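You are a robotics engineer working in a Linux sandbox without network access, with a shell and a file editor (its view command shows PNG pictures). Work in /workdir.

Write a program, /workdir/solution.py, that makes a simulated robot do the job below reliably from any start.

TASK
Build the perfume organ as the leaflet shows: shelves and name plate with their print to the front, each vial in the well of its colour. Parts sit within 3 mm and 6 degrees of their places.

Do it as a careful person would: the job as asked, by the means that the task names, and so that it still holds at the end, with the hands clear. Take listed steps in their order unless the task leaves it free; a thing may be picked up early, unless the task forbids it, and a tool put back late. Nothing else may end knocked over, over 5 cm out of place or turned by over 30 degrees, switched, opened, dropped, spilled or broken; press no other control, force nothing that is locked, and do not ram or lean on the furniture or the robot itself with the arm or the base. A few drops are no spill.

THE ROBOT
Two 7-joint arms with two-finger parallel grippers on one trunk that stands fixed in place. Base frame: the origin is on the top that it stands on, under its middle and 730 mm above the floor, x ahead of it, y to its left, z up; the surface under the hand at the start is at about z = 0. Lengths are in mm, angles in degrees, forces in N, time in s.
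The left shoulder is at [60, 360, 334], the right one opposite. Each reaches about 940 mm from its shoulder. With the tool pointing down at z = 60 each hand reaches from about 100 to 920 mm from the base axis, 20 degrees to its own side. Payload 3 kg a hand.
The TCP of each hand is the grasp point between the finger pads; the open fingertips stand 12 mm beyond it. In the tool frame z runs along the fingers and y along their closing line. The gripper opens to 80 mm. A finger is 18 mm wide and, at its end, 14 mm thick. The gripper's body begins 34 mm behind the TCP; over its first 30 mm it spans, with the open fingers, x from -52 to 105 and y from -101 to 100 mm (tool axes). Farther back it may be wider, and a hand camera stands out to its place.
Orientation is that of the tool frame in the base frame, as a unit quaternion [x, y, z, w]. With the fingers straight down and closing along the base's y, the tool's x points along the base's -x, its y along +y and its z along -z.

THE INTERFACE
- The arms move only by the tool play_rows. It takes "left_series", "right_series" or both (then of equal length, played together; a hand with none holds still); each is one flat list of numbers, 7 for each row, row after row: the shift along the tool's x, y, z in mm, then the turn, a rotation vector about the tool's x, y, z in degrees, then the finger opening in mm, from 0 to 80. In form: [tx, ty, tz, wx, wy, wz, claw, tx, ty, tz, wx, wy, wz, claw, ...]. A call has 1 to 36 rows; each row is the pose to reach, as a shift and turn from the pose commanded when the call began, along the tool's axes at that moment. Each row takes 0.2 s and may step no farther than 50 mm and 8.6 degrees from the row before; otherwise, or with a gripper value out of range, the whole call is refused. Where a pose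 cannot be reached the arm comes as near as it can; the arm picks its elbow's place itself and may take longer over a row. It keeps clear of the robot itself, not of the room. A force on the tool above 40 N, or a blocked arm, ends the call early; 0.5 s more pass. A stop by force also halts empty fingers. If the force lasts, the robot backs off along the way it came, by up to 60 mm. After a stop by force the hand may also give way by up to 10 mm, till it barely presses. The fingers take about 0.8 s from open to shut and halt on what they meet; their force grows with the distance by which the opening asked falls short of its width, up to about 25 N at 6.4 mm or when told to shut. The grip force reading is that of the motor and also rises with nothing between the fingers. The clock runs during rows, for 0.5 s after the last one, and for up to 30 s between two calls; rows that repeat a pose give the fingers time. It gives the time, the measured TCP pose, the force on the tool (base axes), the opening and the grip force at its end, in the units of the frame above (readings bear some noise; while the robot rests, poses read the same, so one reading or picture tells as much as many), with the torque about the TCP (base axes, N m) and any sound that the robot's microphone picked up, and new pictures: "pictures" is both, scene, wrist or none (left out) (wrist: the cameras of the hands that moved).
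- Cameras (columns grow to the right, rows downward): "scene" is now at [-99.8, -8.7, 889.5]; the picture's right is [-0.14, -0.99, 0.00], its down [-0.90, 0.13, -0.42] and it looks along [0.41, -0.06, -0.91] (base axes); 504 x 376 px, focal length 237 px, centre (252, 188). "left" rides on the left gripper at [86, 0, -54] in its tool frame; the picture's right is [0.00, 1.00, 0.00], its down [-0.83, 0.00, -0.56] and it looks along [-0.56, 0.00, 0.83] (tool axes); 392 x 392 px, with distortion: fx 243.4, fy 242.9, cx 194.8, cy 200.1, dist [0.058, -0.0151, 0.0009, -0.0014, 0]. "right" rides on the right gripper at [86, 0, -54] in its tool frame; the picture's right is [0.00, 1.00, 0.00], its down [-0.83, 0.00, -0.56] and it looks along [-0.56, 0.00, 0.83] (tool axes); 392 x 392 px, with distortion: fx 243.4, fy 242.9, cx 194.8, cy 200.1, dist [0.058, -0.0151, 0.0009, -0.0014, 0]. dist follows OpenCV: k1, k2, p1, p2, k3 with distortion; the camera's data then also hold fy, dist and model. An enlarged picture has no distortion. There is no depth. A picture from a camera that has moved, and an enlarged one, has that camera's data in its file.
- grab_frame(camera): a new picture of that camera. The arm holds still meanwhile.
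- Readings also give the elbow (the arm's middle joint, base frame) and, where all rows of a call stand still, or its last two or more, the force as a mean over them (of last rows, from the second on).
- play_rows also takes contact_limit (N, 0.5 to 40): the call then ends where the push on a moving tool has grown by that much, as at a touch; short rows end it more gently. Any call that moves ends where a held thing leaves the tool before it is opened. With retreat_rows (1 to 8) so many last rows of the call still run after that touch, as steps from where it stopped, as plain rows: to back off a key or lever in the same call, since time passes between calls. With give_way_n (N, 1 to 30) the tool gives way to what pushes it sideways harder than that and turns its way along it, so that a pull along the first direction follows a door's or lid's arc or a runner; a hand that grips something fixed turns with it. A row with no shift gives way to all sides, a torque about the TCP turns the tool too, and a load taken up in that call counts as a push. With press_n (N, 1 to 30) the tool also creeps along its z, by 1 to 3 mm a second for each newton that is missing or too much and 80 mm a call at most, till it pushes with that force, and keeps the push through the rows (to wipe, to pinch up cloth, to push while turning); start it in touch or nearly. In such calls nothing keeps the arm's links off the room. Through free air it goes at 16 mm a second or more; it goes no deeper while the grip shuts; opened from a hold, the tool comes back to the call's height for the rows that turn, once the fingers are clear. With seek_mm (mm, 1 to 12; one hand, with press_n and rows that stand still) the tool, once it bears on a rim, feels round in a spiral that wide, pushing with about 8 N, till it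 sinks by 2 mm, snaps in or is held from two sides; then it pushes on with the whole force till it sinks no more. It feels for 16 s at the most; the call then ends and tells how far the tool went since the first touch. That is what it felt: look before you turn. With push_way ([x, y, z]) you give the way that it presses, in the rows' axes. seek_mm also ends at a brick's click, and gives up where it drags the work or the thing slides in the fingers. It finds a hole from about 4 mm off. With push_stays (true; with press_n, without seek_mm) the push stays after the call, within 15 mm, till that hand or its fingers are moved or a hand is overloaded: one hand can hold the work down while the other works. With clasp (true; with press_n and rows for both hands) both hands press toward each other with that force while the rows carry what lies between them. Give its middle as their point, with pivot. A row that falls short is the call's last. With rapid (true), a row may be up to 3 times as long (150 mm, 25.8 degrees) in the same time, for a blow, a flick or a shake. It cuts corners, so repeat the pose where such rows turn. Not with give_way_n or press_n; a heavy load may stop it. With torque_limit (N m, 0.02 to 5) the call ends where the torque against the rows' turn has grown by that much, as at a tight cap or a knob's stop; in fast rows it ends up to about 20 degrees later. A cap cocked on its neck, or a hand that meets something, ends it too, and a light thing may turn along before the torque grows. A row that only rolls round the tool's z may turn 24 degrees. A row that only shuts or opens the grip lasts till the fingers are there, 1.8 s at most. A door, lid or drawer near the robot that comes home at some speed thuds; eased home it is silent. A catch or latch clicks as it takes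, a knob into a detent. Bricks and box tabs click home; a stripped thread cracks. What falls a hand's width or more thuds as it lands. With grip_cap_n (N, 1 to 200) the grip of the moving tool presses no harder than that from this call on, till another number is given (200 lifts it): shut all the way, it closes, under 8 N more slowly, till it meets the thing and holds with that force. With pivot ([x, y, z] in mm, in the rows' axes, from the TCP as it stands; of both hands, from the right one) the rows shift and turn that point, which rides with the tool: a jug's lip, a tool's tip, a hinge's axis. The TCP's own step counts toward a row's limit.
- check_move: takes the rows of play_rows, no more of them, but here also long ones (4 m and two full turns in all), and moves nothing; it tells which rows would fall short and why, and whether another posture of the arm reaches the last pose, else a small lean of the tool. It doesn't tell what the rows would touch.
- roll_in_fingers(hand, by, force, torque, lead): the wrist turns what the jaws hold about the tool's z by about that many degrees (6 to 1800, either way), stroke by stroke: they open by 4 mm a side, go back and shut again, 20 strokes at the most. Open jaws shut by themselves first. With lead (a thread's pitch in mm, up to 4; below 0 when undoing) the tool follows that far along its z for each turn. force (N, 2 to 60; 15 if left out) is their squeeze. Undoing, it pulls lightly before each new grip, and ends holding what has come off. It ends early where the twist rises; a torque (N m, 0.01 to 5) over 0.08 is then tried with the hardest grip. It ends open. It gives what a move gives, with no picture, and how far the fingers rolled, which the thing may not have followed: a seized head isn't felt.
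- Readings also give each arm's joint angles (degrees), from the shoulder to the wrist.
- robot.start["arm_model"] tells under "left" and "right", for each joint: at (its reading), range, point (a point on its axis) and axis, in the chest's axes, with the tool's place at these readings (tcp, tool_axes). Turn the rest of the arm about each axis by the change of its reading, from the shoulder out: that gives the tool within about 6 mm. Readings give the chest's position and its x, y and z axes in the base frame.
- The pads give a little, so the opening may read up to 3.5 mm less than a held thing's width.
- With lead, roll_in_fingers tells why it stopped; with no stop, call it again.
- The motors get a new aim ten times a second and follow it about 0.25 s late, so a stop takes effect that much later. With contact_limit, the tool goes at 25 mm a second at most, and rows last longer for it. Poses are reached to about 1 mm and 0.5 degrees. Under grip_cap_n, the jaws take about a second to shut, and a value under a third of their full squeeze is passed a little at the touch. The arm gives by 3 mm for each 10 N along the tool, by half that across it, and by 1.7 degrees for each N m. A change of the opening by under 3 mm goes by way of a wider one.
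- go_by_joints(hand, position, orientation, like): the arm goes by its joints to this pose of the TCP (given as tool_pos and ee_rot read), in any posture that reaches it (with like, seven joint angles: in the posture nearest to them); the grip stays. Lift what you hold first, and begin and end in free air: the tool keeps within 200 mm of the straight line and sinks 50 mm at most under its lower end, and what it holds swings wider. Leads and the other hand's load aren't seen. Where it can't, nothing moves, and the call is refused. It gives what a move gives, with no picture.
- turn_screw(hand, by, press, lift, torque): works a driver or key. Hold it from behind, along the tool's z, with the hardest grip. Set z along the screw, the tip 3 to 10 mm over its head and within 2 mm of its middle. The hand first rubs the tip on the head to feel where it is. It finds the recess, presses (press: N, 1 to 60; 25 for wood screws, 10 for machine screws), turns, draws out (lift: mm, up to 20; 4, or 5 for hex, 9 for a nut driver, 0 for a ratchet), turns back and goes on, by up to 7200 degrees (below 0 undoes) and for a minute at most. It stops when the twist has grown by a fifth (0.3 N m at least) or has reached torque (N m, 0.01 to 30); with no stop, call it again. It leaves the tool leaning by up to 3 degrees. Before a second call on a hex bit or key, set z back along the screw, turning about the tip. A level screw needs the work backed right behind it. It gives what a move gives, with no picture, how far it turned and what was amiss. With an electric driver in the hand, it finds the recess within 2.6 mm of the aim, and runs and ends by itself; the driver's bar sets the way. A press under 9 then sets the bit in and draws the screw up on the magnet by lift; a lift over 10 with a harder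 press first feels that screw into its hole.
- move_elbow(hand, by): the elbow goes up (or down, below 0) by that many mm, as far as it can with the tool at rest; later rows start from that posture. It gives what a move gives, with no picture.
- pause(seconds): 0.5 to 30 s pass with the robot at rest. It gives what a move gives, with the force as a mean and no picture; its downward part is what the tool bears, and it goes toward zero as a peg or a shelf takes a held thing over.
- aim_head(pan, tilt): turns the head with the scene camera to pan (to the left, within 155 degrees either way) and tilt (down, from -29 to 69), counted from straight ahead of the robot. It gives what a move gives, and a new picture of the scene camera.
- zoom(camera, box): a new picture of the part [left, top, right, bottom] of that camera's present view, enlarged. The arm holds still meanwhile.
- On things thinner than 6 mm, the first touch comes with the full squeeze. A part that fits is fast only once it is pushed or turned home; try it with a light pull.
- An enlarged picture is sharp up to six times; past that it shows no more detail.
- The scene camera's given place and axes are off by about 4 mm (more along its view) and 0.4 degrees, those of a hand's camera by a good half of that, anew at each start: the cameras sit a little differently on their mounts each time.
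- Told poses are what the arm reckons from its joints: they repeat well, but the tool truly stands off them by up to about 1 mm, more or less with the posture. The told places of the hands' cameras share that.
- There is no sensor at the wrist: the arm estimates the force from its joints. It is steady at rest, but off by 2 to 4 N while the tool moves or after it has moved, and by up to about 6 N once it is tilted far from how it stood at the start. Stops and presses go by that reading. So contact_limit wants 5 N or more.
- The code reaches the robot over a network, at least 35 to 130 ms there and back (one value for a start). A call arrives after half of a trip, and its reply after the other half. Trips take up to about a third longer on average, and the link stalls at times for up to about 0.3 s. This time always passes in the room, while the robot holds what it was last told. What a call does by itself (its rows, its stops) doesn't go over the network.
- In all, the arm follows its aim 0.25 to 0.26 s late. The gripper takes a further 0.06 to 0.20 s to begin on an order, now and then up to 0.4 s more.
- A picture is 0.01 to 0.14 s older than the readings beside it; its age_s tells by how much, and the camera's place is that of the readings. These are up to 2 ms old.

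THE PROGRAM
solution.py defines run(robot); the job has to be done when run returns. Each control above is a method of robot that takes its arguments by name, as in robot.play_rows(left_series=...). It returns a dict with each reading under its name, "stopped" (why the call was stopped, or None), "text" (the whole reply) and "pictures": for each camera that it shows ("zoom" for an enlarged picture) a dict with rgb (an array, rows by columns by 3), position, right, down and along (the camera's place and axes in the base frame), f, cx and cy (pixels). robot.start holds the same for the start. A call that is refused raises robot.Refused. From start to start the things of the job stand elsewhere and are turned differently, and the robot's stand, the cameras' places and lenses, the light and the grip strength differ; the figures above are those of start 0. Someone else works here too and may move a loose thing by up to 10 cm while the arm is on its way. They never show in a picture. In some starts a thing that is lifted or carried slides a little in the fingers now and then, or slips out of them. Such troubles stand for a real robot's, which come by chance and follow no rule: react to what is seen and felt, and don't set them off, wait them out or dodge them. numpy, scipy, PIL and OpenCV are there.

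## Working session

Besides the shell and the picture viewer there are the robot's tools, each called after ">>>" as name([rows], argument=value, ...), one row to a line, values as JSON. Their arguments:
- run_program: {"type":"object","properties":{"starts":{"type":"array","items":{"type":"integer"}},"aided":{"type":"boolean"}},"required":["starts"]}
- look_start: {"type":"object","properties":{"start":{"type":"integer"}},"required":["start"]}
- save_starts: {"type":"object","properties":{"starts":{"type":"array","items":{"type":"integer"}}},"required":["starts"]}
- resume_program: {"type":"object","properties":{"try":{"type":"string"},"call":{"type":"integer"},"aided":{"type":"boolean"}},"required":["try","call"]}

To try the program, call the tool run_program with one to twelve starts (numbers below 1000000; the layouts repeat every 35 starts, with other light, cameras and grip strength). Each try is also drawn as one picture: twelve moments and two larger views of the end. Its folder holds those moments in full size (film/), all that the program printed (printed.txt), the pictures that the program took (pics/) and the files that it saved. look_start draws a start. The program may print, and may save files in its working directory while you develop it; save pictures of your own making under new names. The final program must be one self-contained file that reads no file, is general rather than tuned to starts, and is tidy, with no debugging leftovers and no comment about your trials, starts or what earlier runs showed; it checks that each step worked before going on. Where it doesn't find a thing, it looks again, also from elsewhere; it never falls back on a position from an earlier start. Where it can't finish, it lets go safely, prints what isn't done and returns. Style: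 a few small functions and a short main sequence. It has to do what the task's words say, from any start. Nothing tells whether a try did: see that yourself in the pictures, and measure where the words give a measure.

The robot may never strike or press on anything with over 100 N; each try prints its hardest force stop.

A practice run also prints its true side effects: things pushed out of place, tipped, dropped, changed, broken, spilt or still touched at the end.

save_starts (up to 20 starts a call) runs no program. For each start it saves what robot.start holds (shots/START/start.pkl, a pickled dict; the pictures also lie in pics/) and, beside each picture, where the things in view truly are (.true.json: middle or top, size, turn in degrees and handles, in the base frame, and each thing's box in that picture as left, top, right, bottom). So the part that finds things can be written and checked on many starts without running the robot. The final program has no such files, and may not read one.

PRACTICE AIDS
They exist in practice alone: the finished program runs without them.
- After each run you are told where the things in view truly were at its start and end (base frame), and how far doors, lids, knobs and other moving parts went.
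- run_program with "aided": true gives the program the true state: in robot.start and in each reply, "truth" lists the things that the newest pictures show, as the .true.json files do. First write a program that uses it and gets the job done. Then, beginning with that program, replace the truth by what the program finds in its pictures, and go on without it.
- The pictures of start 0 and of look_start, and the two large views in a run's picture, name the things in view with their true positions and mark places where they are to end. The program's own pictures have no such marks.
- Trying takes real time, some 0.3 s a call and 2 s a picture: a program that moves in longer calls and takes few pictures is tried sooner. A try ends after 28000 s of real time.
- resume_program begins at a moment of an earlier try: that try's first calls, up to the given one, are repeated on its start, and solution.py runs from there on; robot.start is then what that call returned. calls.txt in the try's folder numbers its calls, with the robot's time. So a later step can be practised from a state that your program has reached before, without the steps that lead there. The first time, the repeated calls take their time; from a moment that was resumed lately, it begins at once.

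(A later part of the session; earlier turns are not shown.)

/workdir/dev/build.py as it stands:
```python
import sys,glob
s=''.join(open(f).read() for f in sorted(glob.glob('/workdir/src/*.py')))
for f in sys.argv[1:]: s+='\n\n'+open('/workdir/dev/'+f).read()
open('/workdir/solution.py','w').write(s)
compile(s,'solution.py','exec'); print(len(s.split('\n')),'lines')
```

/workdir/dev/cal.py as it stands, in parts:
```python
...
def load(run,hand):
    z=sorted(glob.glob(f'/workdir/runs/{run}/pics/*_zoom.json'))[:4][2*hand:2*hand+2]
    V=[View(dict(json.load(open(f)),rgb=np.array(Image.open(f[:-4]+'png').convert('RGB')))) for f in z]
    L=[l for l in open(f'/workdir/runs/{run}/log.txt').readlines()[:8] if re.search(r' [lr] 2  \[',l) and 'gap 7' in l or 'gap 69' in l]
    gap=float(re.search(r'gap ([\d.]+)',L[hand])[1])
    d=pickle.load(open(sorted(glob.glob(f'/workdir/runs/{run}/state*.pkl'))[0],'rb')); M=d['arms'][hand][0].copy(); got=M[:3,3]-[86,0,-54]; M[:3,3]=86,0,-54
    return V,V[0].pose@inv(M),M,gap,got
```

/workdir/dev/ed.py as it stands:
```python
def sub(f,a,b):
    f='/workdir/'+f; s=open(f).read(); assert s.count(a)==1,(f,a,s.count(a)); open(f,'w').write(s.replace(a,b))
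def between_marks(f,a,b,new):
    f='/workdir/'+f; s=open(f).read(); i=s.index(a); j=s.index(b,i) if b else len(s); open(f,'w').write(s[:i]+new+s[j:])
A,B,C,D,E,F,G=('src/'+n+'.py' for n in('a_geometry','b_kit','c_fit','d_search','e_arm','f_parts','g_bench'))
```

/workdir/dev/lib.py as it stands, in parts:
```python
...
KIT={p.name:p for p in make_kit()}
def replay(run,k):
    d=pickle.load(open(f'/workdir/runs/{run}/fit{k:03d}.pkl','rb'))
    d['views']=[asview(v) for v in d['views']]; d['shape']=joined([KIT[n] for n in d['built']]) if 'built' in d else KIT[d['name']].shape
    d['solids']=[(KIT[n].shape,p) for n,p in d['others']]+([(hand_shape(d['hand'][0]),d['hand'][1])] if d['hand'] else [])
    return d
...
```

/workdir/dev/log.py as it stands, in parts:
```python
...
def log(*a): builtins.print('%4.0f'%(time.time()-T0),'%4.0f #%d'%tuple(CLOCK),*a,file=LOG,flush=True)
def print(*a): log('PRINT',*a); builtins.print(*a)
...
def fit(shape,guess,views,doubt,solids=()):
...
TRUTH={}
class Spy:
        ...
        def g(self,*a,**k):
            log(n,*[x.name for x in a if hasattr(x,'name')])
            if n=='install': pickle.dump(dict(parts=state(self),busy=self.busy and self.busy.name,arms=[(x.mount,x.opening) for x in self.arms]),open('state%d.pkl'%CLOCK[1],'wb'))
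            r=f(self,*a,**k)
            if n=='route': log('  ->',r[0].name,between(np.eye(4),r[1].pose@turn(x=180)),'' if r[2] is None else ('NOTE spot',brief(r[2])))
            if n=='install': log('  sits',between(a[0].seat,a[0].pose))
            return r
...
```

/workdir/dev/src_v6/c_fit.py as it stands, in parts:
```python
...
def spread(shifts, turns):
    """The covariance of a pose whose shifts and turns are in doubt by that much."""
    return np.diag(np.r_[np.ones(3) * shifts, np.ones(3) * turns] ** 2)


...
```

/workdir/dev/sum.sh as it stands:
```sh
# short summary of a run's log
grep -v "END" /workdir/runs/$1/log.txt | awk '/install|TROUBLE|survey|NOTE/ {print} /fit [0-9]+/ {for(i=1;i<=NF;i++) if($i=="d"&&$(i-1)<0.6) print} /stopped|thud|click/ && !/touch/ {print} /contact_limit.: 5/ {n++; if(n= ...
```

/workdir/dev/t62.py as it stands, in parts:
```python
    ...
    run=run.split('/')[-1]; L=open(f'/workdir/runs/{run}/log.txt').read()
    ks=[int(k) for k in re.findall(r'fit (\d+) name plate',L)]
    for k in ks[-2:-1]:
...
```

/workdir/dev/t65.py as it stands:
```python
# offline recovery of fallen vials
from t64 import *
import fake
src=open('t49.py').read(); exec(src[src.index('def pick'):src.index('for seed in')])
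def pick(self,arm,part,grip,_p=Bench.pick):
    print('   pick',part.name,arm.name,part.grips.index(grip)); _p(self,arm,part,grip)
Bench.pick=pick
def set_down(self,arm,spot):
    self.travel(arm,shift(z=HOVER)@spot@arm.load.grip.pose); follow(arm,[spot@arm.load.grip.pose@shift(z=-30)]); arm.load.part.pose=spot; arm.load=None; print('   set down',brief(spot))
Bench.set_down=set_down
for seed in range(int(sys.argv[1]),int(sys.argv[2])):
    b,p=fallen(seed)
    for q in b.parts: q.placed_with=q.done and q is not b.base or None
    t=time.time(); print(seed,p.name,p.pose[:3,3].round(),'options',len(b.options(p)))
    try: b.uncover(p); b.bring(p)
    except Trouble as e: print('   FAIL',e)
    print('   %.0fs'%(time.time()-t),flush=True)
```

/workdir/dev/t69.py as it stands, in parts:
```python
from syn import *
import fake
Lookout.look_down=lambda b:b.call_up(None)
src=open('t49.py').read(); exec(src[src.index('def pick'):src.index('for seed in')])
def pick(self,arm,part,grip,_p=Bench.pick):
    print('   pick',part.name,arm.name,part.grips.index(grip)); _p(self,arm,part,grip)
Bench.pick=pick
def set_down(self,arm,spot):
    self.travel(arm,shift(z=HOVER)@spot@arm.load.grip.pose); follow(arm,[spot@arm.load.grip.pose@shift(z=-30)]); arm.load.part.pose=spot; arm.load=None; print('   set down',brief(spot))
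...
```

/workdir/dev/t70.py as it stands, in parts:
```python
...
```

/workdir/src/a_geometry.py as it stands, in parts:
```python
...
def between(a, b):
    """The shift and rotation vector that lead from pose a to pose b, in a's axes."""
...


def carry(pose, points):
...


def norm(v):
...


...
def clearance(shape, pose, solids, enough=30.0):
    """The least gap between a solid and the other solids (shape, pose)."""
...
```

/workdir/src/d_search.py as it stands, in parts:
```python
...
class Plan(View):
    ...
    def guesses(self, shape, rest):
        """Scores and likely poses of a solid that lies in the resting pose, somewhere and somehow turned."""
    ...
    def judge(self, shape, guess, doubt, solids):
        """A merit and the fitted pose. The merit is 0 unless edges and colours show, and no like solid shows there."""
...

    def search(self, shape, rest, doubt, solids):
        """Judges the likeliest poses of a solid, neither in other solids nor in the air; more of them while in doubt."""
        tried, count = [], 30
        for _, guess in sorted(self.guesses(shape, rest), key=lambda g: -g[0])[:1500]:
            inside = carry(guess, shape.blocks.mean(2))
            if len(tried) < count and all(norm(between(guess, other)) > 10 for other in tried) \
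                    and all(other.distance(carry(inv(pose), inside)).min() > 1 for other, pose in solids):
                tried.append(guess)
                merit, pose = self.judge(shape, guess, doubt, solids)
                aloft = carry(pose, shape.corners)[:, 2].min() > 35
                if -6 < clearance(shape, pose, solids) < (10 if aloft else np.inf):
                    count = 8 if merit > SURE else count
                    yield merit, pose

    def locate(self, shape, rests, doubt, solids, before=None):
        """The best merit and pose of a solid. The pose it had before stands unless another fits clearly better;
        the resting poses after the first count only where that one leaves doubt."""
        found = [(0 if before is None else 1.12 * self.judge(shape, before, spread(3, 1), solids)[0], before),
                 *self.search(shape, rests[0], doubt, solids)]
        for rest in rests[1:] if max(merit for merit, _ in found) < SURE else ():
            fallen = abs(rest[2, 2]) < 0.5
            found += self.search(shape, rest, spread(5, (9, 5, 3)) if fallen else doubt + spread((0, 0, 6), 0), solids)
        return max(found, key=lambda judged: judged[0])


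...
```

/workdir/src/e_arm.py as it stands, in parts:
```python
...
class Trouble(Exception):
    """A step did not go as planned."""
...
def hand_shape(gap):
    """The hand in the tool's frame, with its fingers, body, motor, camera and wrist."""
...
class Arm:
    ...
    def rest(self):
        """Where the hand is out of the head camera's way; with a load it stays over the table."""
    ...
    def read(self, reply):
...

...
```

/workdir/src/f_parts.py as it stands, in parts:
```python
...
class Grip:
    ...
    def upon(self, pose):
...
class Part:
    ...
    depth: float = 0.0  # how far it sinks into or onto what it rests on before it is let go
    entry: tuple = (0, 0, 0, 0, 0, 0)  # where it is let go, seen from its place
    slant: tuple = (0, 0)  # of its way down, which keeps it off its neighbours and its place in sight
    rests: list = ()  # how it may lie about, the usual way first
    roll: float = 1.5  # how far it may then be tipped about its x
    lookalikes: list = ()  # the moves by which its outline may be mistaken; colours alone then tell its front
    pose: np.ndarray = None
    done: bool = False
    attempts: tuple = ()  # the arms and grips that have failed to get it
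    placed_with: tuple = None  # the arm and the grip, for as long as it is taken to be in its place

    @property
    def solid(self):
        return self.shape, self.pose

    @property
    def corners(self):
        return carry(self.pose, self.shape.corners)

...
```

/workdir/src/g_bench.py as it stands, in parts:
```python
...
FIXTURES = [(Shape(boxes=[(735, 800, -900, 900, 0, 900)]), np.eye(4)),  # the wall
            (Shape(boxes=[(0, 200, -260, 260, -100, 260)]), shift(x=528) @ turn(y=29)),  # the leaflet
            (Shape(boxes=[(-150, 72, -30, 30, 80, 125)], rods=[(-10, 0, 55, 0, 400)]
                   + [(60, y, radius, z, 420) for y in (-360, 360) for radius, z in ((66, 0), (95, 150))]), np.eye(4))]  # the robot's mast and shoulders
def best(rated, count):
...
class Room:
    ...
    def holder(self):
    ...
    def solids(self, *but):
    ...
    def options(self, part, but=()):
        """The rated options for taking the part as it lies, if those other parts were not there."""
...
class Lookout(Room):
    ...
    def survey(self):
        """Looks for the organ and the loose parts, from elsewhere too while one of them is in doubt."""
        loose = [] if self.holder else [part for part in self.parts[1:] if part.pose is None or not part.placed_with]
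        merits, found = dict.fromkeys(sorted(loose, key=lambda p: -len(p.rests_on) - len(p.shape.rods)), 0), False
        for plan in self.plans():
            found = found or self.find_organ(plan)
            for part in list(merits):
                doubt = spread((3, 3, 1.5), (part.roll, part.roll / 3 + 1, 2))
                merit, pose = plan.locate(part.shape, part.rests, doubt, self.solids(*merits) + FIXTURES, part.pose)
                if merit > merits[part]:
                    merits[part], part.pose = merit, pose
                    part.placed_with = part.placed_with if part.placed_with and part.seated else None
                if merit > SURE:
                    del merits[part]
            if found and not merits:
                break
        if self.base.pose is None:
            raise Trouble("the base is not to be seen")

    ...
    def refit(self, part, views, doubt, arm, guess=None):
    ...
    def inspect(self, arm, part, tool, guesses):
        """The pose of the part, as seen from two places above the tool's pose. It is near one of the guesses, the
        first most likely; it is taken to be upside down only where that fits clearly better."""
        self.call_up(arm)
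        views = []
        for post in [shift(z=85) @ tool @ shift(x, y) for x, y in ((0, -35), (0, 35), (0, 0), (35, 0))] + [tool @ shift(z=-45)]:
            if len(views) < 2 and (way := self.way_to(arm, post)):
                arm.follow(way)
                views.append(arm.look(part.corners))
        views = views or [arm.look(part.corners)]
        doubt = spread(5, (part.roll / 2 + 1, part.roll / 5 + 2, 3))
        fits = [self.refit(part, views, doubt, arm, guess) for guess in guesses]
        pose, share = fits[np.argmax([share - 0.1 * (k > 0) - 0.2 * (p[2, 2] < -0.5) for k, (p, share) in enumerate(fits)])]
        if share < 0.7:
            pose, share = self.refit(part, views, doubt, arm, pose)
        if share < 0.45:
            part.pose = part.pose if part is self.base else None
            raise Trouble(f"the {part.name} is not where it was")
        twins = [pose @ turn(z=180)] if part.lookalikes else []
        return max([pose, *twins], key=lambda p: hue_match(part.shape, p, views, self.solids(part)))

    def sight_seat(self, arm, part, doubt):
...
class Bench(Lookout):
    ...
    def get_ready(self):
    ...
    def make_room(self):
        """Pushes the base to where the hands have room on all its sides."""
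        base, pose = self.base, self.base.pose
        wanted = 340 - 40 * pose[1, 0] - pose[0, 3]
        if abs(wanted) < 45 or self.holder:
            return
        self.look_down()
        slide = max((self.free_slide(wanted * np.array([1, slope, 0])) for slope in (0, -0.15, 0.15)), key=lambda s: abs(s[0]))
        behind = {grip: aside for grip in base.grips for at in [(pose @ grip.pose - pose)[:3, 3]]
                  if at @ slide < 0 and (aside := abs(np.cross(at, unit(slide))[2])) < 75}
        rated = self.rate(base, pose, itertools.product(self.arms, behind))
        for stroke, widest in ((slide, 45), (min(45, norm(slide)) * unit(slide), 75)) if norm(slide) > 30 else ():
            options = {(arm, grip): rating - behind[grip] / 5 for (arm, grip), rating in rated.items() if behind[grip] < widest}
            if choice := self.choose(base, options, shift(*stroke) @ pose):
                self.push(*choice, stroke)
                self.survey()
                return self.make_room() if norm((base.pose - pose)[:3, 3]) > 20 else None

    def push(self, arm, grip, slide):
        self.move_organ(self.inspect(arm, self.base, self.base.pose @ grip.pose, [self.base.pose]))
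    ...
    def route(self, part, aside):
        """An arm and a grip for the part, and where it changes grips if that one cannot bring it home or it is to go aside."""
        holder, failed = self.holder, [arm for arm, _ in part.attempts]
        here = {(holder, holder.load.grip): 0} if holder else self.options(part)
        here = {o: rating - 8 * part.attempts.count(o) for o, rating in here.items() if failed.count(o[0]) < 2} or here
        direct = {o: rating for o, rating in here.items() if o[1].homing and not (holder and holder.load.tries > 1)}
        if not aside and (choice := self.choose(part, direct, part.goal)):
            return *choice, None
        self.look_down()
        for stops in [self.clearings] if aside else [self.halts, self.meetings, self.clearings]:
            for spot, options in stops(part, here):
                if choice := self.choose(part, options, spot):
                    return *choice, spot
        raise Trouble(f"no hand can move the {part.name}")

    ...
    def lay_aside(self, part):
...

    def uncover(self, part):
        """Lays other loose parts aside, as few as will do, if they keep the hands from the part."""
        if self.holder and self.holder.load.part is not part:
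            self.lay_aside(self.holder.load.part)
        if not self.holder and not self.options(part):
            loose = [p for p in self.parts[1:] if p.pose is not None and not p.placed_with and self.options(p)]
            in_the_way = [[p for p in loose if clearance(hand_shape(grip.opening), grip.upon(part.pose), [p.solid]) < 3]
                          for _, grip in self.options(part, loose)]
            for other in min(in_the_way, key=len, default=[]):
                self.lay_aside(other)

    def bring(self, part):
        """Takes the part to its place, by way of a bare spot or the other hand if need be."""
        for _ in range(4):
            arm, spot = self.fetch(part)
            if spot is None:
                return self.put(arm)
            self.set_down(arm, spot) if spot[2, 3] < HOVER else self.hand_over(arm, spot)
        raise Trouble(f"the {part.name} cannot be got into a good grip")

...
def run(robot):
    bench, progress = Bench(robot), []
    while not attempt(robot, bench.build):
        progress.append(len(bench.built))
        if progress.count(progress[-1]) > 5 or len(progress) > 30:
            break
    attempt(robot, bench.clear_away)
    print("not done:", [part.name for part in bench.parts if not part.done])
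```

```bash
cd /workdir/dev; cat > e55.py <<'E'
from ed import *
sub(G,'''        raise Trouble(f"no hand can move the {part.name}")''','''        if not (holder or aside):
            self.uncover(part)
        raise Trouble(f"no hand can move the {part.name} as things stand")''')
between_marks(G,'    def uncover(self, part):','    def bring(self','''    def uncover(self, part):
        """Lays other loose parts aside, as few as will open a good grip on the part."""
        loose = [p for p in self.parts[1:] if p.pose is not None and not p.placed_with and p is not part and self.options(p)]
        in_the_way = [[p for p in loose if clearance(hand_shape(grip.opening), grip.upon(part.pose), [p.solid]) < 3]
                      for _, grip in best(self.options(part, loose), 12)]
        for other in min(filter(None, in_the_way), key=len, default=[]):
            self.lay_aside(other)

''')
sub(G,'''            self.make_room()
            self.uncover(part)
''','''            if self.holder and self.holder.load.part is not part:
                self.lay_aside(self.holder.load.part)
            self.make_room()
''')
sub(G,'progress.count(progress[-1]) > 5 or len(progress) > 30','progress.count(progress[-1]) > 7 or len(progress) > 40')
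E
python3 e55.py
for f in t65.py t69.py t70.py; do python3 - $f <<'E'
import sys
s=open(sys.argv[1]).read()
s=s.replace("    try: b.uncover(p); b.bring(p)\n    except Trouble as e: print('   FAIL',e)","    for k in range(3):\n        try: b.bring(p); break\n        except Trouble as e: print('   FAIL' if k==2 else '   again',e)").replace("        try: b.uncover(p); b.bring(p)","XXX")
open(sys.argv[1],'w').write(s)
E
done; grep -c "range(3)" t65.py t69.py t70.py
for s in 36 40 41 44; do echo == $s; awk '/install name plate/{f=1} f' ../runs/041_start$s/log.txt | grep -v "fit.*\(organ\|base\)" | awk '/gap 1[56]\./&&/ 2  \[/{c++} c>=1' | cut -c1-150 | grep -n "" | awk 'NR>=1' | grep -A5 "contact_limit.: 5" | tail -6; done
```

```text
t65.py:1
t69.py:1
t70.py:1
== 36
== 40
== 41
== 44
```

```bash
cd /workdir/dev; for s in 36 40 41 44; do echo == $s; awk '/install name plate/{f=1} f' ../runs/041_start$s/log.txt | awk '/put /{f=1} f' | grep -A5 -m2 "contact_limit.: 5" | tail -7 | cut -c1-150; done; sed -n 688,696p ../runs/041_start36/calls.txt | cut -c1-150
```

```text
== 36
1097  790 #690     l 10  [296.5, 53.4, 47.3] gap 5.3 F [3.3, -2.1, -2.4]  err [ 0.3 -0.4 -0. ]  [26, 17, 23, 150, 150, 20, -17]
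1098  791 #691     l 3 {'contact_limit': 5} [296.9, 53.5, 46.5] gap 5.3 F [2.8, -1.8, -0.6]  err [0.7 0.2 0.7]  
1099  792 #692     l 2  [295.8, 53.6, 45.3] gap 16.5 F [-0.3, 0.2, -2.2]  err [-0.8  0.2 -0.9]  
1101  794 #693     l 6  [290.9, 70.8, 69.9] gap 16.5 F [-0.2, -0.5, -1.4]  err [-0.7  0.3 -0.1]  
1102  795 #695     l 5  [330.8, 52.3, 138.6] gap 16.5 F [-1.0, -0.6, -2.2]  err [ 0.3 -0.  -0.7]  
1104  798 #699     l 3  [262.0, 53.6, 125.4] gap 16.5 F [1.7, -0.3, -1.5]  err [ 0.1 -0.   0.1]  
1106  799 #701   fit 219 name plate 0.95 d [ 0.35  0.02  0.45  4.69 -0.17 -0.02] at [302.  -13.1   7.7 -91.3   4.7]
== 40
1339 1015 #771     l 3 {'contact_limit': 10} [392.5, -66.9, 54.9] gap 5.4 F [-3.3, -2.0, -1.8]  err [1.  0.6 0.6]  
1341 1016 #772     l 10 {'contact_limit': 5} [391.7, -67.4, 51.1] gap 5.4 F [-5.2, -1.9, 0.1] stopped in row 7 (left hand): touch err [0.2 0.1 5.3]  
1342 1018 #773     l 3 {'contact_limit': 10} [392.0, -68.0, 54.6] gap 5.4 F [-2.0, -1.5, 0.0]  err [0.1 0.5 0.3]  
1344 1020 #774     l 10 {'contact_limit': 5} [391.1, -68.4, 51.0] gap 5.4 F [-3.2, -0.4, -0.9] stopped in row 6 (left hand): touch err [-0.8  0.1  5.2
1345 1021 #775     l 3 {'contact_limit': 10} [393.2, -66.9, 55.1] gap 5.4 F [-1.9, -1.0, -1.4]  err [0.8 0.3 0.8]  
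1347 1022 #776     l 10 {'contact_limit': 5} [393.6, -67.0, 52.0] gap 5.4 F [-1.7, -0.1, 0.8] stopped in row 6 (left hand): touch err [1.2 0.2 6.2]  
1349 1024 #777     l 3 {'contact_limit': 10} [390.3, -67.9, 54.0] gap 5.4 F [-0.2, -0.3, -1.9]  err [-0.6  0.1 -0.3]  
== 41
1183  864 #713     l 10  [288.1, 66.7, 47.1] gap 5.3 F [5.5, -3.7, 0.1]  err [ 0.6 -0.8  0.3]  [32, 14, 17, 153, 164, 23, -22]
1185  865 #714     l 3 {'contact_limit': 5} [288.0, 66.8, 46.1] gap 5.3 F [5.2, -2.9, 0.6]  err [ 0.5 -0.2  0.8]  
1187  867 #715     l 2  [288.1, 66.7, 45.9] gap 16.3 F [0.9, 0.8, -2.7]  err [ 0.3 -0.2  0.2]  
1189  869 #716     l 6  [278.9, 85.2, 69.7] gap 16.3 F [1.6, -1.3, -3.7]  err [-1.5  2.4 -0.3]  
1190  870 #718     l 5  [321.3, 70.9, 138.6] gap 16.3 F [-0.1, -0.3, -1.7]  err [-0.2 -0.5 -0.6]  
1193  873 #722     l 3  [253.9, 61.6, 124.0] gap 16.3 F [0.9, -0.1, -0.1]  err [ 0.2 -0.5 -0.4]  
1195  874 #724   fit 220 name plate 0.94 d [ 0.09 -0.04  0.5   5.08 -0.05  0.06] at [303.6   2.3   7.2 -82.2   5.1]
== 44
1114  831 #689     l 10  [300.6, 56.7, 48.3] gap 5.3 F [0.9, -3.3, -1.1]  err [ 0.4 -0.5 -0.1]  [13, 19, 33, 149, 156, 18, -26]
1116  832 #690     l 3 {'contact_limit': 5} [300.6, 56.5, 47.0] gap 5.3 F [2.0, -3.0, 0.5]  err [ 0.4 -0.2  0.1]  
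1119  834 #691     l 2  [300.7, 56.5, 47.0] gap 16.3 F [-3.3, 0.1, -2.6]  err [ 0.3 -0.1  0.1]  
1121  836 #692     l 6  [294.3, 74.9, 70.3] gap 16.3 F [-2.3, 1.9, -2.7]  err [-1.1  1.7 -1.1]  
1123  837 #694     l 5  [333.9, 56.1, 141.3] gap 16.3 F [-3.8, 0.2, -2.9]  err [-0.5 -0.3  0.7]  
1126  840 #698     l 3  [265.2, 56.5, 126.3] gap 16.3 F [-2.0, 1.7, -3.0]  err [-0.7  0.2  0.2]  
1128  841 #700   fit 219 name plate 0.98 d [ 0.38  0.09 -0.77  4.8  -0.1  -0.12] at [307.7 -10.    7.3 -90.2   4.8]
688 785.7 s play_rows
689 787.0 s play_rows
690 789.6 s play_rows
691 790.7 s play_rows
692 791.9 s play_rows
693 793.6 s play_rows
694 793.7 s check_move
695 795.3 s play_rows
696 796.3 s pause
```

```bash
cd /workdir/dev; cat > m_res.py <<'E'
_init=Bench.__init__
def init(self,robot):
    for n in ('left','right'):
        if n not in robot.start['pictures']: robot.start['pictures'][n]=robot.grab_frame(camera=n)['pictures'][n]
    _init(self,robot)
    for p in self.parts[1:NDONE]: p.done=True; p.placed_with=self.arms[0],p.grips[0]
    if PLACED:
        p=self.parts[NDONE]; arm=min(self.arms,key=lambda a:a.pose[2,3]); at=arm.pose[:3,3]; p.placed_with=arm,p.grips[0]; arm.opening=arm.gap
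        self.get_ready(); p.placed_with=arm,min([g for g in p.grips if g.homing],key=lambda g:norm((p.pose@g.pose)[:3,3]-at))
Bench.__init__=init
_verify=Bench.verify
def verify(self,part,*a):
    try: return _verify(self,part,*a)
    finally:
        self.arms[0].robot.grab_frame(camera='scene'); log('TRUE',{n[:12]:(t['centre'],t['yaw'],t['tilt']) for n,t in TRUTH.items() if 'plate' in n or 'base' in n})
Bench.verify=verify
NDONE=15; PLACED=True
E
python3 build.py log.py m_res.py
```

```text
1581 lines
```

>>> resume_program(try="041_start36", call=693, aided=true)

```text
start 36: the program ran to its end; ended at 887 s after 69 calls; force stops 0; side effects: none; picture: runs/044_start36/film.png
truly, at the start (base frame, mm): organ base middle [375.0, -14.0, 8.0], turned -91.0 degrees; stepped side middle [364.0, -360.0, 52.0], turned -88.0 degrees; stepped side middle [366.0, -406.0, 52.0], turned -88.0 degrees; green organ shelf middle [346.0, 284.0, 20.0], turned -88.0 degrees; black essence vial middle [432.0, -254.0, 43.0], turned -88.0 degrees; red essence vial middle [286.0, -205.0, 43.0], turned -88.0 degrees; blue essence vial middle [362.0, -312.0, 43.0], turned -88.0 degrees; pink organ shelf middle [415.0, 287.0, 20.0], turned -88.0 degrees; pink essence vial middle [430.0, -199.0, 43.0], turned -88.0 degrees; purple essence vial middle [290.0, -315.0, 43.0], turned -88.0 degrees; white essence vial middle [360.0, -257.0, 43.0], turned -88.0 degrees; cream organ shelf middle [246.0, 306.0, 20.0], turned 92.0 degrees; yellow essence vial middle [358.0, -202.0, 43.0], turned -88.0 degrees; orange essence vial middle [434.0, -309.0, 43.0], turned -88.0 degrees; green essence vial middle [288.0, -260.0, 43.0], turned -88.0 degrees; name plate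 middle [485.0, 290.0, 21.0], turned -88.0 degrees
truly, at the end (base frame, mm): organ base middle [375.0, -14.0, 8.0], turned -91.0 degrees; stepped side middle [389.0, -110.0, 54.0], turned -91.0 degrees; stepped side middle [393.0, 81.0, 54.0], turned -91.0 degrees; green organ shelf middle [347.0, -13.0, 40.0], turned -91.0 degrees; black essence vial middle [349.0, 42.0, 72.0], turned -92.0 degrees; red essence vial middle [348.0, -14.0, 72.0], turned -92.0 degrees; blue essence vial middle [346.0, -70.0, 72.0], turned -91.0 degrees; pink organ shelf middle [390.0, -14.0, 68.0], turned -91.0 degrees; pink essence vial middle [391.0, 41.0, 100.0], turned -91.0 degrees; purple essence vial middle [391.0, -14.0, 100.0], turned -91.0 degrees; white essence vial middle [390.0, -70.0, 100.0], turned -91.0 degrees; cream organ shelf middle [435.0, -15.0, 96.0], turned -92.0 degrees; yellow essence vial middle [437.0, 41.0, 128.0], turned -92.0 degrees; orange essence vial middle [435.0, -16.0, 128.0], turned -92.0 degrees; green essence vial middle [433.0, -71.0, 128.0], turned -92.0 degrees; name plate middle [303.0, -13.0, 24.0], turned -91.0 degrees
not done: []
```

```bash
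cd /workdir/runs; awk '/install name/{f=1} f' 044_start36/log.txt | cut -c1-190
```

```text
1052  837 #40 install name plate
1066  861 #42     l 26  [328.3, 50.7, 141.1] gap 16.5 F [-0.1, 0.6, -2.0]  err [-1.1 -1.   1.8]  [21, -2, 33, 154, 119, 15, 23]
1070  863 #46     l 3  [261.1, 52.8, 123.9] gap 16.5 F [2.2, -0.5, -2.0]  err [ 0.1 -0.  -0.8]  
1072  864 #48   fit 2 name plate 0.97 d [-0.63  1.07  0.64  5.27 -0.16 -0.4 ] at [302.5 -13.2   7.4 -91.3   5.3]
1073  864 #48   fit 3 name plate 0.96 d [-0.63  1.61 -8.57 -2.48 -0.15 -0.39] at [305.  -13.3   7.8 -91.3   9.5]
1076  866 #50   fit 4 organ 0.88 d [-0.55  0.58  0.52 -0.66  0.08 -0.34] at [374.  -14.4   0.3 -91.3   0.7]
1076  866 #50 straighten left name plate
1077  868 #52     l 3  [292.2, 78.0, 83.6] gap 16.5 F [0.5, -0.8, -1.5]  err [ 0.7 -0.6 -0.4]  
1079  869 #53     l 5  [296.3, 61.4, 58.7] gap 16.5 F [1.1, 0.2, -1.5]  err [-0.1  0.3 -0.2]  
1082  871 #54     l 7 {'contact_limit': 7} [298.7, 52.9, 47.7] gap 16.5 F [1.1, -0.3, -1.6]  err [ 0.  -0.3  0.2]  
1083  872 #55     l 3  [301.7, 52.8, 47.7] gap 8.9 F [0.9, -0.6, -2.3]  err [ 0.  -0.4  0.2]  
1085  874 #56     l 6  [297.0, 70.2, 71.8] gap 8.9 F [0.7, -1.0, -2.6]  err [ 0.1  0.3 -0.1]  
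1087  876 #58     l 5  [330.5, 52.8, 140.0] gap 15.8 F [1.5, -0.3, -1.5]  err [0.1 0.3 0.2]  
1091  878 #62     l 3  [262.2, 53.6, 125.7] gap 15.8 F [0.8, 0.4, -2.3]  err [ 0.3 -0.4  0.4]  
1093  879 #64   fit 5 name plate 0.92 d [ 0.14 -0.21  0.9  -0.93  0.24  0.02] at [301.8 -13.    8.2 -91.2   1. ]
1094  879 #64   fit 6 name plate 0.89 d [ 0.12  3.71 -8.39 -3.13  0.6  -0.07] at [307.6 -13.1   8.9 -91.2   8.9]
1095  879 #65 TRUE {'organ base': ([375.0, -14.0, 8.0], -91.0, 0), 'name plate': ([303.0, -13.0, 24.0], -91.0, 0)}
1096  879 #66 TRUE {'organ base': ([375.0, -14.0, 8.0], -91.0, 0), 'name plate': ([303.0, -13.0, 24.0], -91.0, 0)}
1096  879 #66   sits [ 0.14 -0.21  0.9  -0.93  0.24  0.02]
1096  879 #66 clear_away
1103  887 #68     l 29  [220.5, 798.6, 423.1] gap 15.8 F [1.9, 0.4, 0.5]  err [ 0.5 -1.4  3.1]  [-38, -19, -28, 123, -9, 74, -2]
1104  888 #69     elbow l [-38. -19. -28. 123.  -9.  74.  -2.] [-38. -19. -28. 123. -10.  74.  -2.] [ 0.02 -0.36 -0.1   0.    0.   -0.  ]
1104  888 #69 PRINT not done: []
1104  888 #69 TILTS {}
```

>>> resume_program(try="041_start41", call=716, aided=true)

```text
start 41: the program ran to its end; ended at 965 s after 69 calls; force stops 0; side effects: none; picture: runs/045_start41/film.png
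truly, at the start (base frame, mm): organ base middle [211.0, 8.0, 8.0], turned -82.0 degrees; stepped side middle [355.0, -333.0, 52.0], turned -88.0 degrees; stepped side middle [357.0, -379.0, 52.0], turned -88.0 degrees; green organ shelf middle [329.0, 299.0, 20.0], turned -81.0 degrees; black essence vial middle [423.0, -227.0, 43.0], turned -88.0 degrees; red essence vial middle [277.0, -178.0, 43.0], turned -88.0 degrees; blue essence vial middle [353.0, -285.0, 43.0], turned -88.0 degrees; pink organ shelf middle [391.0, 347.0, 20.0], turned -86.0 degrees; pink essence vial middle [420.0, -172.0, 43.0], turned -88.0 degrees; purple essence vial middle [281.0, -288.0, 43.0], turned -88.0 degrees; white essence vial middle [351.0, -230.0, 43.0], turned -88.0 degrees; cream organ shelf middle [259.0, 288.0, 20.0], turned -81.0 degrees; yellow essence vial middle [349.0, -175.0, 43.0], turned -88.0 degrees; orange essence vial middle [425.0, -282.0, 43.0], turned -88.0 degrees; green essence vial middle [279.0, -233.0, 43.0], turned -88.0 degrees; name plate middle [467.0, 321.0, 21.0], turned -81.0 degrees
truly, at the end (base frame, mm): organ base middle [376.0, 12.0, 8.0], turned -82.0 degrees; stepped side middle [405.0, -80.0, 54.0], turned -82.0 degrees; stepped side middle [379.0, 108.0, 54.0], turned -82.0 degrees; green organ shelf middle [348.0, 9.0, 40.0], turned -82.0 degrees; black essence vial middle [342.0, 64.0, 72.0], turned -82.0 degrees; red essence vial middle [349.0, 9.0, 72.0], turned -74.0 degrees; blue essence vial middle [356.0, -47.0, 72.0], turned -82.0 degrees; pink organ shelf middle [392.0, 14.0, 68.0], turned -82.0 degrees; pink essence vial middle [384.0, 69.0, 100.0], turned -81.0 degrees; purple essence vial middle [392.0, 13.0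, 100.0], turned -81.0 degrees; white essence vial middle [401.0, -42.0, 100.0], turned -75.0 degrees; cream organ shelf middle [436.0, 20.0, 96.0], turned -82.0 degrees; yellow essence vial middle [428.0, 75.0, 128.0], turned -81.0 degrees; orange essence vial middle [436.0, 19.0, 128.0], turned -81.0 degrees; green essence vial middle [443.0, -36.0, 128.0], turned -81.0 degrees; name plate middle [305.0, 2.0, 24.0], turned -82.0 degrees
not done: []
```

```bash
cd /workdir/runs; awk '/install name/{f=1} f' 045_start41/log.txt | grep -v "   [lr] [0-9]" | cut -c1-170; echo; awk '/install name plate/{f=1} f' 041_start40/log.txt | grep -v "contact_limit" | cut -c1-165 | head -70
```

```text
1223  913 #40 install name plate
1251  940 #48   fit 2 name plate 0.98 d [ 0.02 -0.25 -0.72  4.64 -0.02  0.05] at [303.5   2.2   7.  -82.2   4.6]
1252  940 #48   fit 3 name plate 0.96 d [ 0.02 -0.11 -9.67 -3.34  0.03  0.02] at [305.8   2.5   7.2 -82.2   8.7]
1256  942 #50   fit 4 organ 0.90 d [-0.4  -0.09 -1.3  -0.75  0.15 -0.09] at [374.9  12.3  -0.6 -82.3   0.8]
1256  942 #50 straighten left name plate
1283  956 #64   fit 5 name plate 0.96 d [ 0.45  0.2   0.29 -0.25  0.05  0.13] at [303.8   2.3   6.7 -82.2   0.3]
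1284  956 #64   fit 6 name plate 0.92 d [ 0.42  3.79 -9.08 -2.75  0.28  0.07] at [309.4   3.1   7.3 -82.2   9.3]
1286  956 #65 TRUE {'organ base': ([376.0, 12.0, 8.0], -82.0, 0), 'name plate': ([305.0, 2.0, 24.0], -82.0, 0)}
1286  956 #66 TRUE {'organ base': ([376.0, 12.0, 8.0], -82.0, 0), 'name plate': ([305.0, 2.0, 24.0], -82.0, 0)}
1286  956 #66   sits [ 0.45  0.2   0.29 -0.25  0.05  0.13]
1286  956 #66 clear_away
1298  964 #69     elbow l [-24. -23. -40. 123. -15.  75.   3.] [-34. -20. -31. 124. -11.  74.  -1.] [-0.12  0.19  0.2  -0.16  0.04  0.  ]
1298  964 #69 PRINT not done: []
1298  964 #69 TILTS {}

1285  969 #735 install name plate
1285  969 #735 route name plate
1287  969 #737   -> left [-66.   0.  36.  -0. -34.  -0.] 
1295  979 #740     l 17  [525.9, 329.1, 123.1] gap 16.2 F [-1.7, -1.0, 1.6]  err [-1.  -0.7 -0. ]  [-68, 26, 61, 140, 19, 35, 64]
1297  982 #744     l 3  [457.0, 331.6, 124.2] gap 16.2 F [0.9, 0.3, 4.0]  err [ 0.   0.3 -0.2]  
1299  983 #746   fit 212 name plate 0.94 d [-1.3  -1.25  1.03  1.99  0.88  1.59] at [488.6 265.5   4.5 -89.7   0.9]
1301  983 #748 pick left name plate
1302  985 #750     l 3  [487.1, 356.0, 78.0] gap 16.2 F [-0.5, -1.5, 1.4]  err [ 0.2 -0.3 -0.3]  
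1303  986 #752   fit 213 name plate 1.00 d [ 0.63  0.21 -0.18  0.06 -0.02  0.03] at [488.8 264.9   4.4 -89.6   1. ]
1305  988 #753     l 5  [487.3, 338.9, 52.3] gap 16.2 F [-1.0, 0.2, 1.2]  err [-0.3  0.4  0. ]  
1308  991 #755     l 2  [487.9, 330.6, 40.2] gap 5.4 F [-0.8, 0.3, 2.7]  err [ 0.1 -0.1 -0.2]  
1311  993 #756     l 7  [487.5, 330.8, 70.3] gap 5.4 F [-0.3, 0.4, 1.1]  err [-0.4  0.2 -0. ]  
1311  993 #756 put left
1320 1001 #759     l 5  [390.7, -67.4, 116.3] gap 5.4 F [-0.6, -1.6, 0.6]  err [-0.8  0.8 -0.1]  [9, 56, 59, 95, -44, 96, -5]
1323 1002 #761   fit 214 organ 0.88 d [-0.88  0.04  0.18 -0.17  0.11  0.2 ] at [305.7 -12.3  -0.2  96.5   0.2]
1325 1004 #763   fit 215 name plate 1.00 d [-0.33 -0.06 -0.16  0.03  0.03 -0.14] at [376.2  -3.   81.6  96.2  12.1]
1325 1004 #763   fit 216 name plate 1.00 d [-0.41 -0.05 -0.32  0.04  0.11 -0.14] at [376.1  -3.1  81.4  96.2  12.1]
1326 1004 #763   fit 217 name plate 1.00 d [-1.92 -0.1  -3.39  0.05  0.05 -0.16] at [375.7  -4.7  78.4  96.2  12.1]
1331 1008 #766   fit 218 organ 0.80 d [ 0.01 -0.04  0.17 -0.17  0.15 -0.05] at [305.7 -12.2  -0.   96.4   0.2]
1333 1009 #768   fit 219 name plate 1.00 d [-0.06  0.01 -0.28  0.02  0.   -0.06] at [377.2  -4.1  30.   96.2  12.1]
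1333 1009 #768   fit 220 name plate 1.00 d [-0.2   0.01 -0.62  0.02  0.18 -0.08] at [377.1  -4.2  29.7  96.2  12.1]
1333 1009 #768   fit 221 name plate 1.00 d [-1.71 -0.05 -3.7   0.03  0.26 -0.09] at [376.7  -5.8  26.6  96.2  12.1]
1353 1028 #779     l 4  [390.9, -70.8, 46.9] gap 5.4 F [-4.3, -0.8, 0.3]  err [-0.4  0.5 -0.4]  
1356 1030 #780     l 10  [390.4, -69.1, 47.5] gap 5.4 F [-1.8, -0.2, 1.0]  err [-0.6  0.3  0.4]  [12, 62, 54, 93, -47, 91, -4]
1359 1033 #782     l 2  [391.6, -70.3, 47.0] gap 16.4 F [-1.2, 0.5, 1.8]  err [ 1.1 -0.9  0.1]  
1361 1034 #783     l 6  [397.8, -86.1, 71.4] gap 16.4 F [-1.4, 0.2, -1.6]  err [-0.8  0.3  0.1]  
1363 1036 #785     l 5  [357.5, -71.9, 139.1] gap 16.4 F [-1.1, -0.3, -1.2]  err [-0.4  0.3 -0.2]  
1365 1038 #789     l 3  [425.7, -65.2, 124.3] gap 16.4 F [-4.3, -1.4, -0.5]  err [-0.3 -0.5 -0.7]  
1367 1040 #791   fit 222 name plate 0.95 d [-0.32  2.25  0.34  7.93  0.17  0.03] at [375.1  -4.8   7.3  96.5   7.9]
1367 1040 #791   fit 223 name plate 0.95 d [-0.31  0.45 -8.92 -3.68  0.2   0.01] at [374.8  -4.8   7.4  96.5   8.3]
1369 1041 #793   fit 224 organ 0.85 d [-0.52 -0.78  0.28 -0.42  0.28  0.11] at [306.5 -12.7   0.3  96.5   0.5]
1369 1041 #793 PRINT the name plate does not sit right
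1369 1041 #793 survey 4
1376 1051 #796     l 5  [219.8, 799.9, 419.4] gap 16.4 F [-0.7, -1.8, 1.9]  err [-0.2 -0.1 -0.6]  [-157, 63, 119, 119, -52, 100, 32]
1377 1052 #797     elbow l [-157.   63.  119.  119.  -52.  100.   32.] [-163.   55.  119.  120.  -46.   93.   28.] [-0.36 -0.02 -0.5  -0.06  0.1   0.06]
1393 1052 #801 install name plate
1393 1052 #801 route name plate
1401 1052 #805 PRINT no hand can bring the name plate to its place
1401 1052 #805 survey 5
1418 1052 #809 install name plate
1418 1052 #809 route name plate
1427 1052 #813 PRINT no hand can bring the name plate to its place
1427 1052 #813 survey 6
1444 1052 #817 install name plate
1444 1052 #817 route name plate
1456 1052 #821 PRINT no hand can bring the name plate to its place
1456 1052 #821 survey 7
1474 1052 #825 install name plate
1474 1052 #825 route name plate
1483 1052 #829 PRINT no hand can bring the name plate to its place
1483 1052 #829 survey 8
1500 1052 #833 install name plate
1500 1052 #833 route name plate
1510 1052 #837 PRINT no hand can bring the name plate to its place
1510 1052 #837 clear_away
1510 1052 #837 PRINT not done: ['name plate']
```

```bash
cd /workdir/dev; cat > e56.py <<'E'
from ed import *
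sub(F,'''    attempts: tuple = ()  # the arms and grips that have failed to get it
''','''    attempts: tuple = ()  # the arms and grips that have failed to get it
    mirages: tuple = ()  # the poses at which a close look has not found it
''')
sub(D,'''    def search(self, shape, rest, doubt, solids):''','''    def search(self, shape, rest, doubt, solids, mirages):''')
sub(D,'''                merit, pose = self.judge(shape, guess, doubt, solids)
                aloft''','''                merit, pose = self.judge(shape, guess, doubt, solids)
                merit *= 0.7 ** sum(norm(between(pose, mirage)[:5]) < 15 for mirage in mirages)
                aloft''')
sub(D,'before=None):','before=None, mirages=()):')
sub(D,'*self.search(shape, rests[0], doubt, solids)]','*self.search(shape, rests[0], doubt, solids, mirages)]')
sub(D,'''            fallen = abs(rest[2, 2]) < 0.5
            found += self.search(shape, rest, spread(5, (9, 5, 3)) if fallen else doubt + spread((0, 0, 6), 0), solids)''','''            wider = spread(5, (9, 5, 3)) if abs(rest[2, 2]) < 0.5 else doubt + spread((0, 0, 6), 0)
            found += self.search(shape, rest, wider, solids, mirages)''')
sub(G,'self.solids(*merits) + FIXTURES, part.pose)','self.solids(*merits) + FIXTURES, part.pose, part.mirages)')
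sub(G,'''            pose, share = self.refit(part, views, doubt, arm, pose)
        if share < 0.45:
            part.pose = part.pose if part is self.base else None
''','''            pose, share = self.refit(part, views, doubt, arm, pose)
        if share < 0.7 and part is not self.base:
            tipped = self.refit(part, views, doubt, arm, self.refit(part, views, spread(7, 10), arm, guesses[0])[0])
            pose, share = tipped if tipped[1] > max(0.7, share + 0.15) else (pose, share)
        if share < 0.45:
            part.pose, part.mirages = part.pose if part is self.base else None, (*part.mirages, guesses[0])
''')
E
python3 e56.py; cat > t71.py <<'E'
# replay failed inspections with a wide doubt
from lib import *
import re
for run in sorted(glob.glob('/workdir/runs/04[013]_*')):
    L=open(run+'/log.txt').read().split('\n'); run=run.split('/')[-1]
    for i,l in enumerate(L):
        if 'is not where it was' in l and 'organ' not in l and ' fit ' in L[i-1]:
            j=i-1
            while ' fit ' in L[j-1]: j-=1
            k=int(re.search(r'fit (\d+)',L[j])[1]); d=replay(run,k)
            if len(d['views'])<2: continue
            p=KIT[d['name']]; doubt=spread(5,(p.roll/2+1,p.roll/5+2,3))
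            a,s=fit(d['shape'],d['guess'],d['views'],spread(7,10),d['solids']); b,t=fit(d['shape'],a,d['views'],doubt,d['solids'])
            print(run,k,d['name'],'was %.2f wide %.2f %.2f'%(d['result'][1],s,t),between(d['guess'],b).round())
E
python3 t71.py; cat resurvey.py
```

```text
041_start54 155 white vial was 0.04 wide 0.04 0.06 [-3. -1.  3.  3.  6.  0.]
041_start54 157 white vial was 0.10 wide 0.13 0.12 [  0. -19.   9. -16.   6.  -0.]
041_start54 159 white vial was 0.01 wide 0.00 0.02 [ 1. -7. -2. 15.  4. -0.]
043_start36 99 orange vial was 0.13 wide 0.20 0.24 [ 0.  7.  6. 26. 16. -0.]
043_start36 101 orange vial was 0.18 wide 0.19 0.19 [  5. -15. -12.  -1.  -3.  -0.]
043_start36 212 black vial was 0.35 wide 0.41 0.47 [20. -4. -5.  1. -4.  0.]
043_start43 204 blue vial was 0.31 wide 0.37 0.86 [ -8.   1. -20. -12.   2.   1.]
043_start43 208 blue vial was 0.25 wide 0.36 0.76 [ -4. -12. -10. -21.   4.   0.]
043_start54 211 red vial was 0.10 wide 0.13 0.19 [10.  1. -2. -5.  3. -0.]
043_start54 213 red vial was 0.09 wide 0.10 0.16 [  8.  -8.   3. -26.  -6.  -0.]
from syn import *
def resurvey(run,k=1,loud=False):
    b=Bench(Fake(start)); d=pickle.load(open(f'/workdir/runs/{run}/plan{k}.pkl','rb'))
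    for p in b.parts: p.pose,p.done,pw=d['before'][p.name]; p.placed_with=pw
    plan=Plan([asview(v) for v in d['views']]); n=[0]
    def plans():
        yield plan
        n[0]=1
    b.plans=plans
    M={}
    _l=plan.locate
    def loc(shape,*a):
        r=_l(shape,*a); M[next((p.name for p in b.parts if p.shape is shape),'base')]=r[0]; return r
    plan.locate=loc
    t=time.time(); b.survey()
    print(run,k,'%.0fs'%(time.time()-t),'needs hands' if n[0] else '',{a:round(v,2) for a,v in M.items() if v<1.75})
    for p in b.parts:
        o=d['after'][p.name][0]
        if loud or (o is None)!=(p.pose is None) or o is not None and norm(between(o,p.pose)[:3])>2: print('   ',p.name,None if p.pose is None else brief(p.pose),'was',None if o is None else brief(o))
    return b
if __name__=='__main__':
    for a in sys.argv[1:]: resurvey(*(a.split(':')[0],int((a+':1').split(':')[1])))
```

```bash
cd /workdir/dev; awk '/DROP blue/,/GIVEN UP blue/' ../runs/043_start43/log.txt | grep "fit\|NOTE\|PRINT" | cut -c1-150; awk '/DROP black/,/GIVEN UP black/' ../runs/043_start40/log.txt | grep "black\|PRINT" | cut -c1-150; cat > t72.py <<'E'
from lib import *
d=replay('043_start43',204); p=KIT[d['name']]; doubt=spread(5,(p.roll/2+1,p.roll/5+2,3))
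a,s=fit(d['shape'],d['guess'],d['views'],spread(7,10),d['solids']); b,t=fit(d['shape'],a,d['views'],doubt,d['solids'])
print(carry(b,np.array([0,0,34.])),b[:3,2],t)
E
python3 t72.py
```

```text
1070  766 #646 NOTE DROP blue vial [ 257.4   -9.   191.2 -166.4    0.3]
1074  769 #648 PRINT dropped blue vial
1125  778 #656   NOTE MISSED blue essence vial [266.0, -9.0, 74.0] -162.0 17
1125  778 #656   NOTE blue vial [255.4 -14.7  76.7 -90.    5.3] False
1152  811 #666   fit 197 blue vial 0.46 d [-5.15  3.81 -5.95  2.48 -0.45  0.  ] at [259.1 -10.2  70.2 -90.    5.9]
1152  811 #666   fit 198 blue vial 0.48 d [ -0.56   6.61 -14.98   1.    -1.02  -0.  ] at [266.1 -11.1  55.4 -90.    7.2]
1163  820 #676   fit 199 blue vial 0.35 d [11.7  -3.85 -0.48  2.32  1.85 -0.  ] at [262.3 -22.8  56.2 -89.9   7. ]
1163  820 #676   fit 200 blue vial 0.48 d [-0.37 12.38  5.34 -1.23 -1.46  0.  ] at [274.2 -21.8  62.5 -90.    7.4]
1167  824 #682   fit 201 blue vial 0.30 d [-0.91 -2.36  0.03 -0.05  0.09  0.  ] at [271.8 -21.   62.3 -90.    7.3]
1167  824 #682 PRINT the blue vial is not where it was
1198  833 #690   NOTE MISSED blue essence vial [266.0, -9.0, 74.0] -162.0 17
1198  833 #690   NOTE blue vial [255.7 -14.8  77.  -90.    5.3] False
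1223  863 #700   fit 202 blue vial 0.38 d [ 0.39  2.04 -6.22 -3.31  5.82  0.  ] at [257.7 -15.7  70.8 -90.2   3.7]
1224  863 #700   fit 203 blue vial 0.46 d [-0.25  0.02 -8.05 -1.92  0.07 -0.  ] at [257.2 -15.4  62.8 -90.2   5.6]
1247  872 #709   -> right [ 0.  0. 63. -0. -0. 35.] ('NOTE spot', array([294., 100.,  -1.,  45.,   0.]))
1258  886 #718   fit 204 blue vial 0.31 d [10.64  6.5   0.14 -3.37  0.4   0.  ] at [263.7 -26.   62.2 -90.2   9. ]
1258  886 #718   fit 205 blue vial 0.40 d [ 3.11 -0.53  8.01 -0.27  1.89 -0.  ] at [264.4 -29.3  70.1 -90.5   9.7]
1258  886 #718 PRINT the blue vial is not where it was
1335  895 #726   NOTE MISSED blue essence vial [266.0, -9.0, 74.0] -162.0 17
1335  895 #726   NOTE blue vial [255.8 -14.8  77.  -90.    5.3] False
1365  927 #736   fit 206 blue vial 0.51 d [ -6.39   9.66 -11.5    3.89   4.41   0.  ] at [265.3  -9.5  64.9 -89.9   3.7]
1366  927 #736   fit 207 blue vial 0.50 d [ -0.42   1.23 -11.07  -0.02   0.97  -0.  ] at [267.3  -9.2  53.9 -89.8   3.5]
1385  935 #745   -> right [ 0.  0. 63. -0. -0. 35.] ('NOTE spot', array([294., 100.,  -1.,  45.,   0.]))
1397  950 #754   fit 208 blue vial 0.25 d [-5.93 -7.27 -6.94 -0.82  2.44 -0.  ] at [260.4  -3.3  46.5 -89.7   3.7]
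1397  950 #754   fit 209 blue vial 0.28 d [-6.61 -2.13  0.89 -2.32  5.53 -0.  ] at [258.2   3.2  47.6 -89.5   8.1]
1397  950 #754 PRINT the blue vial is not where it was
1397  950 #754 PRINT GIVEN UP blue vial
1450 1004 #737 NOTE DROP black vial [ 385.3 -147.2   75.7  178.2    0.4]
1453 1006 #739 PRINT dropped black vial
1497 1018 #748   NOTE black vial [ 377.4 -159.6   14.7  165.3   74.2] False
1497 1018 #748 install black vial
1545 1069 #776 PRINT dropped red vial
1575 1082 #785 install black vial
1575 1082 #785 route black vial
1616 1122 #803   fit 184 black vial 0.48 d [-6.86  0.91  0.12  0.8   8.79  0.  ] at [ 384.  -161.5   15.7  173.8   75.2]
1616 1122 #803   fit 185 black vial 0.49 d [-0.05 -0.65 -0.72  1.36 -0.18 -0.  ] at [ 384.  -162.    14.9  173.7   76.6]
1618 1122 #805 pick left black vial
1621 1125 #809   fit 186 black vial 0.41 d [ 0.15  0.02  0.19  0.02 -0.01 -0.  ] at [ 383.9 -161.9   15.   173.6   76.6]
1621 1125 #809 PRINT the black vial is not where it was
1646 1138 #817   NOTE MISSED black essence vial [387.0, -124.0, 28.0] 173.0 60
1646 1138 #817 install black vial
1647 1138 #817 route black vial
1699 1182 #836   fit 187 black vial 0.52 d [ 0.21 -1.56 -0.45 -1.65 -0.54 -0.  ] at [ 383.9 -162.1   13.3  173.1   74.9]
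1699 1182 #836   fit 188 black vial 0.52 d [-0.16  0.31  0.93 -2.09  0.58 -0.  ] at [ 384.1 -161.3   13.8  173.7   72.9]
1700 1182 #838 pick left black vial
1703 1185 #842   fit 189 black vial 0.43 d [ 0.02  0.69 -0.23 -0.02  0.22  0.  ] at [ 384.  -161.7   14.4  173.9   72.8]
1703 1185 #842 PRINT the black vial is not where it was
1703 1185 #842 PRINT GIVEN UP black vial
[266.1   -8.81  74.99] [ 0.29 -0.05  0.95] 0.8639455782312925
```

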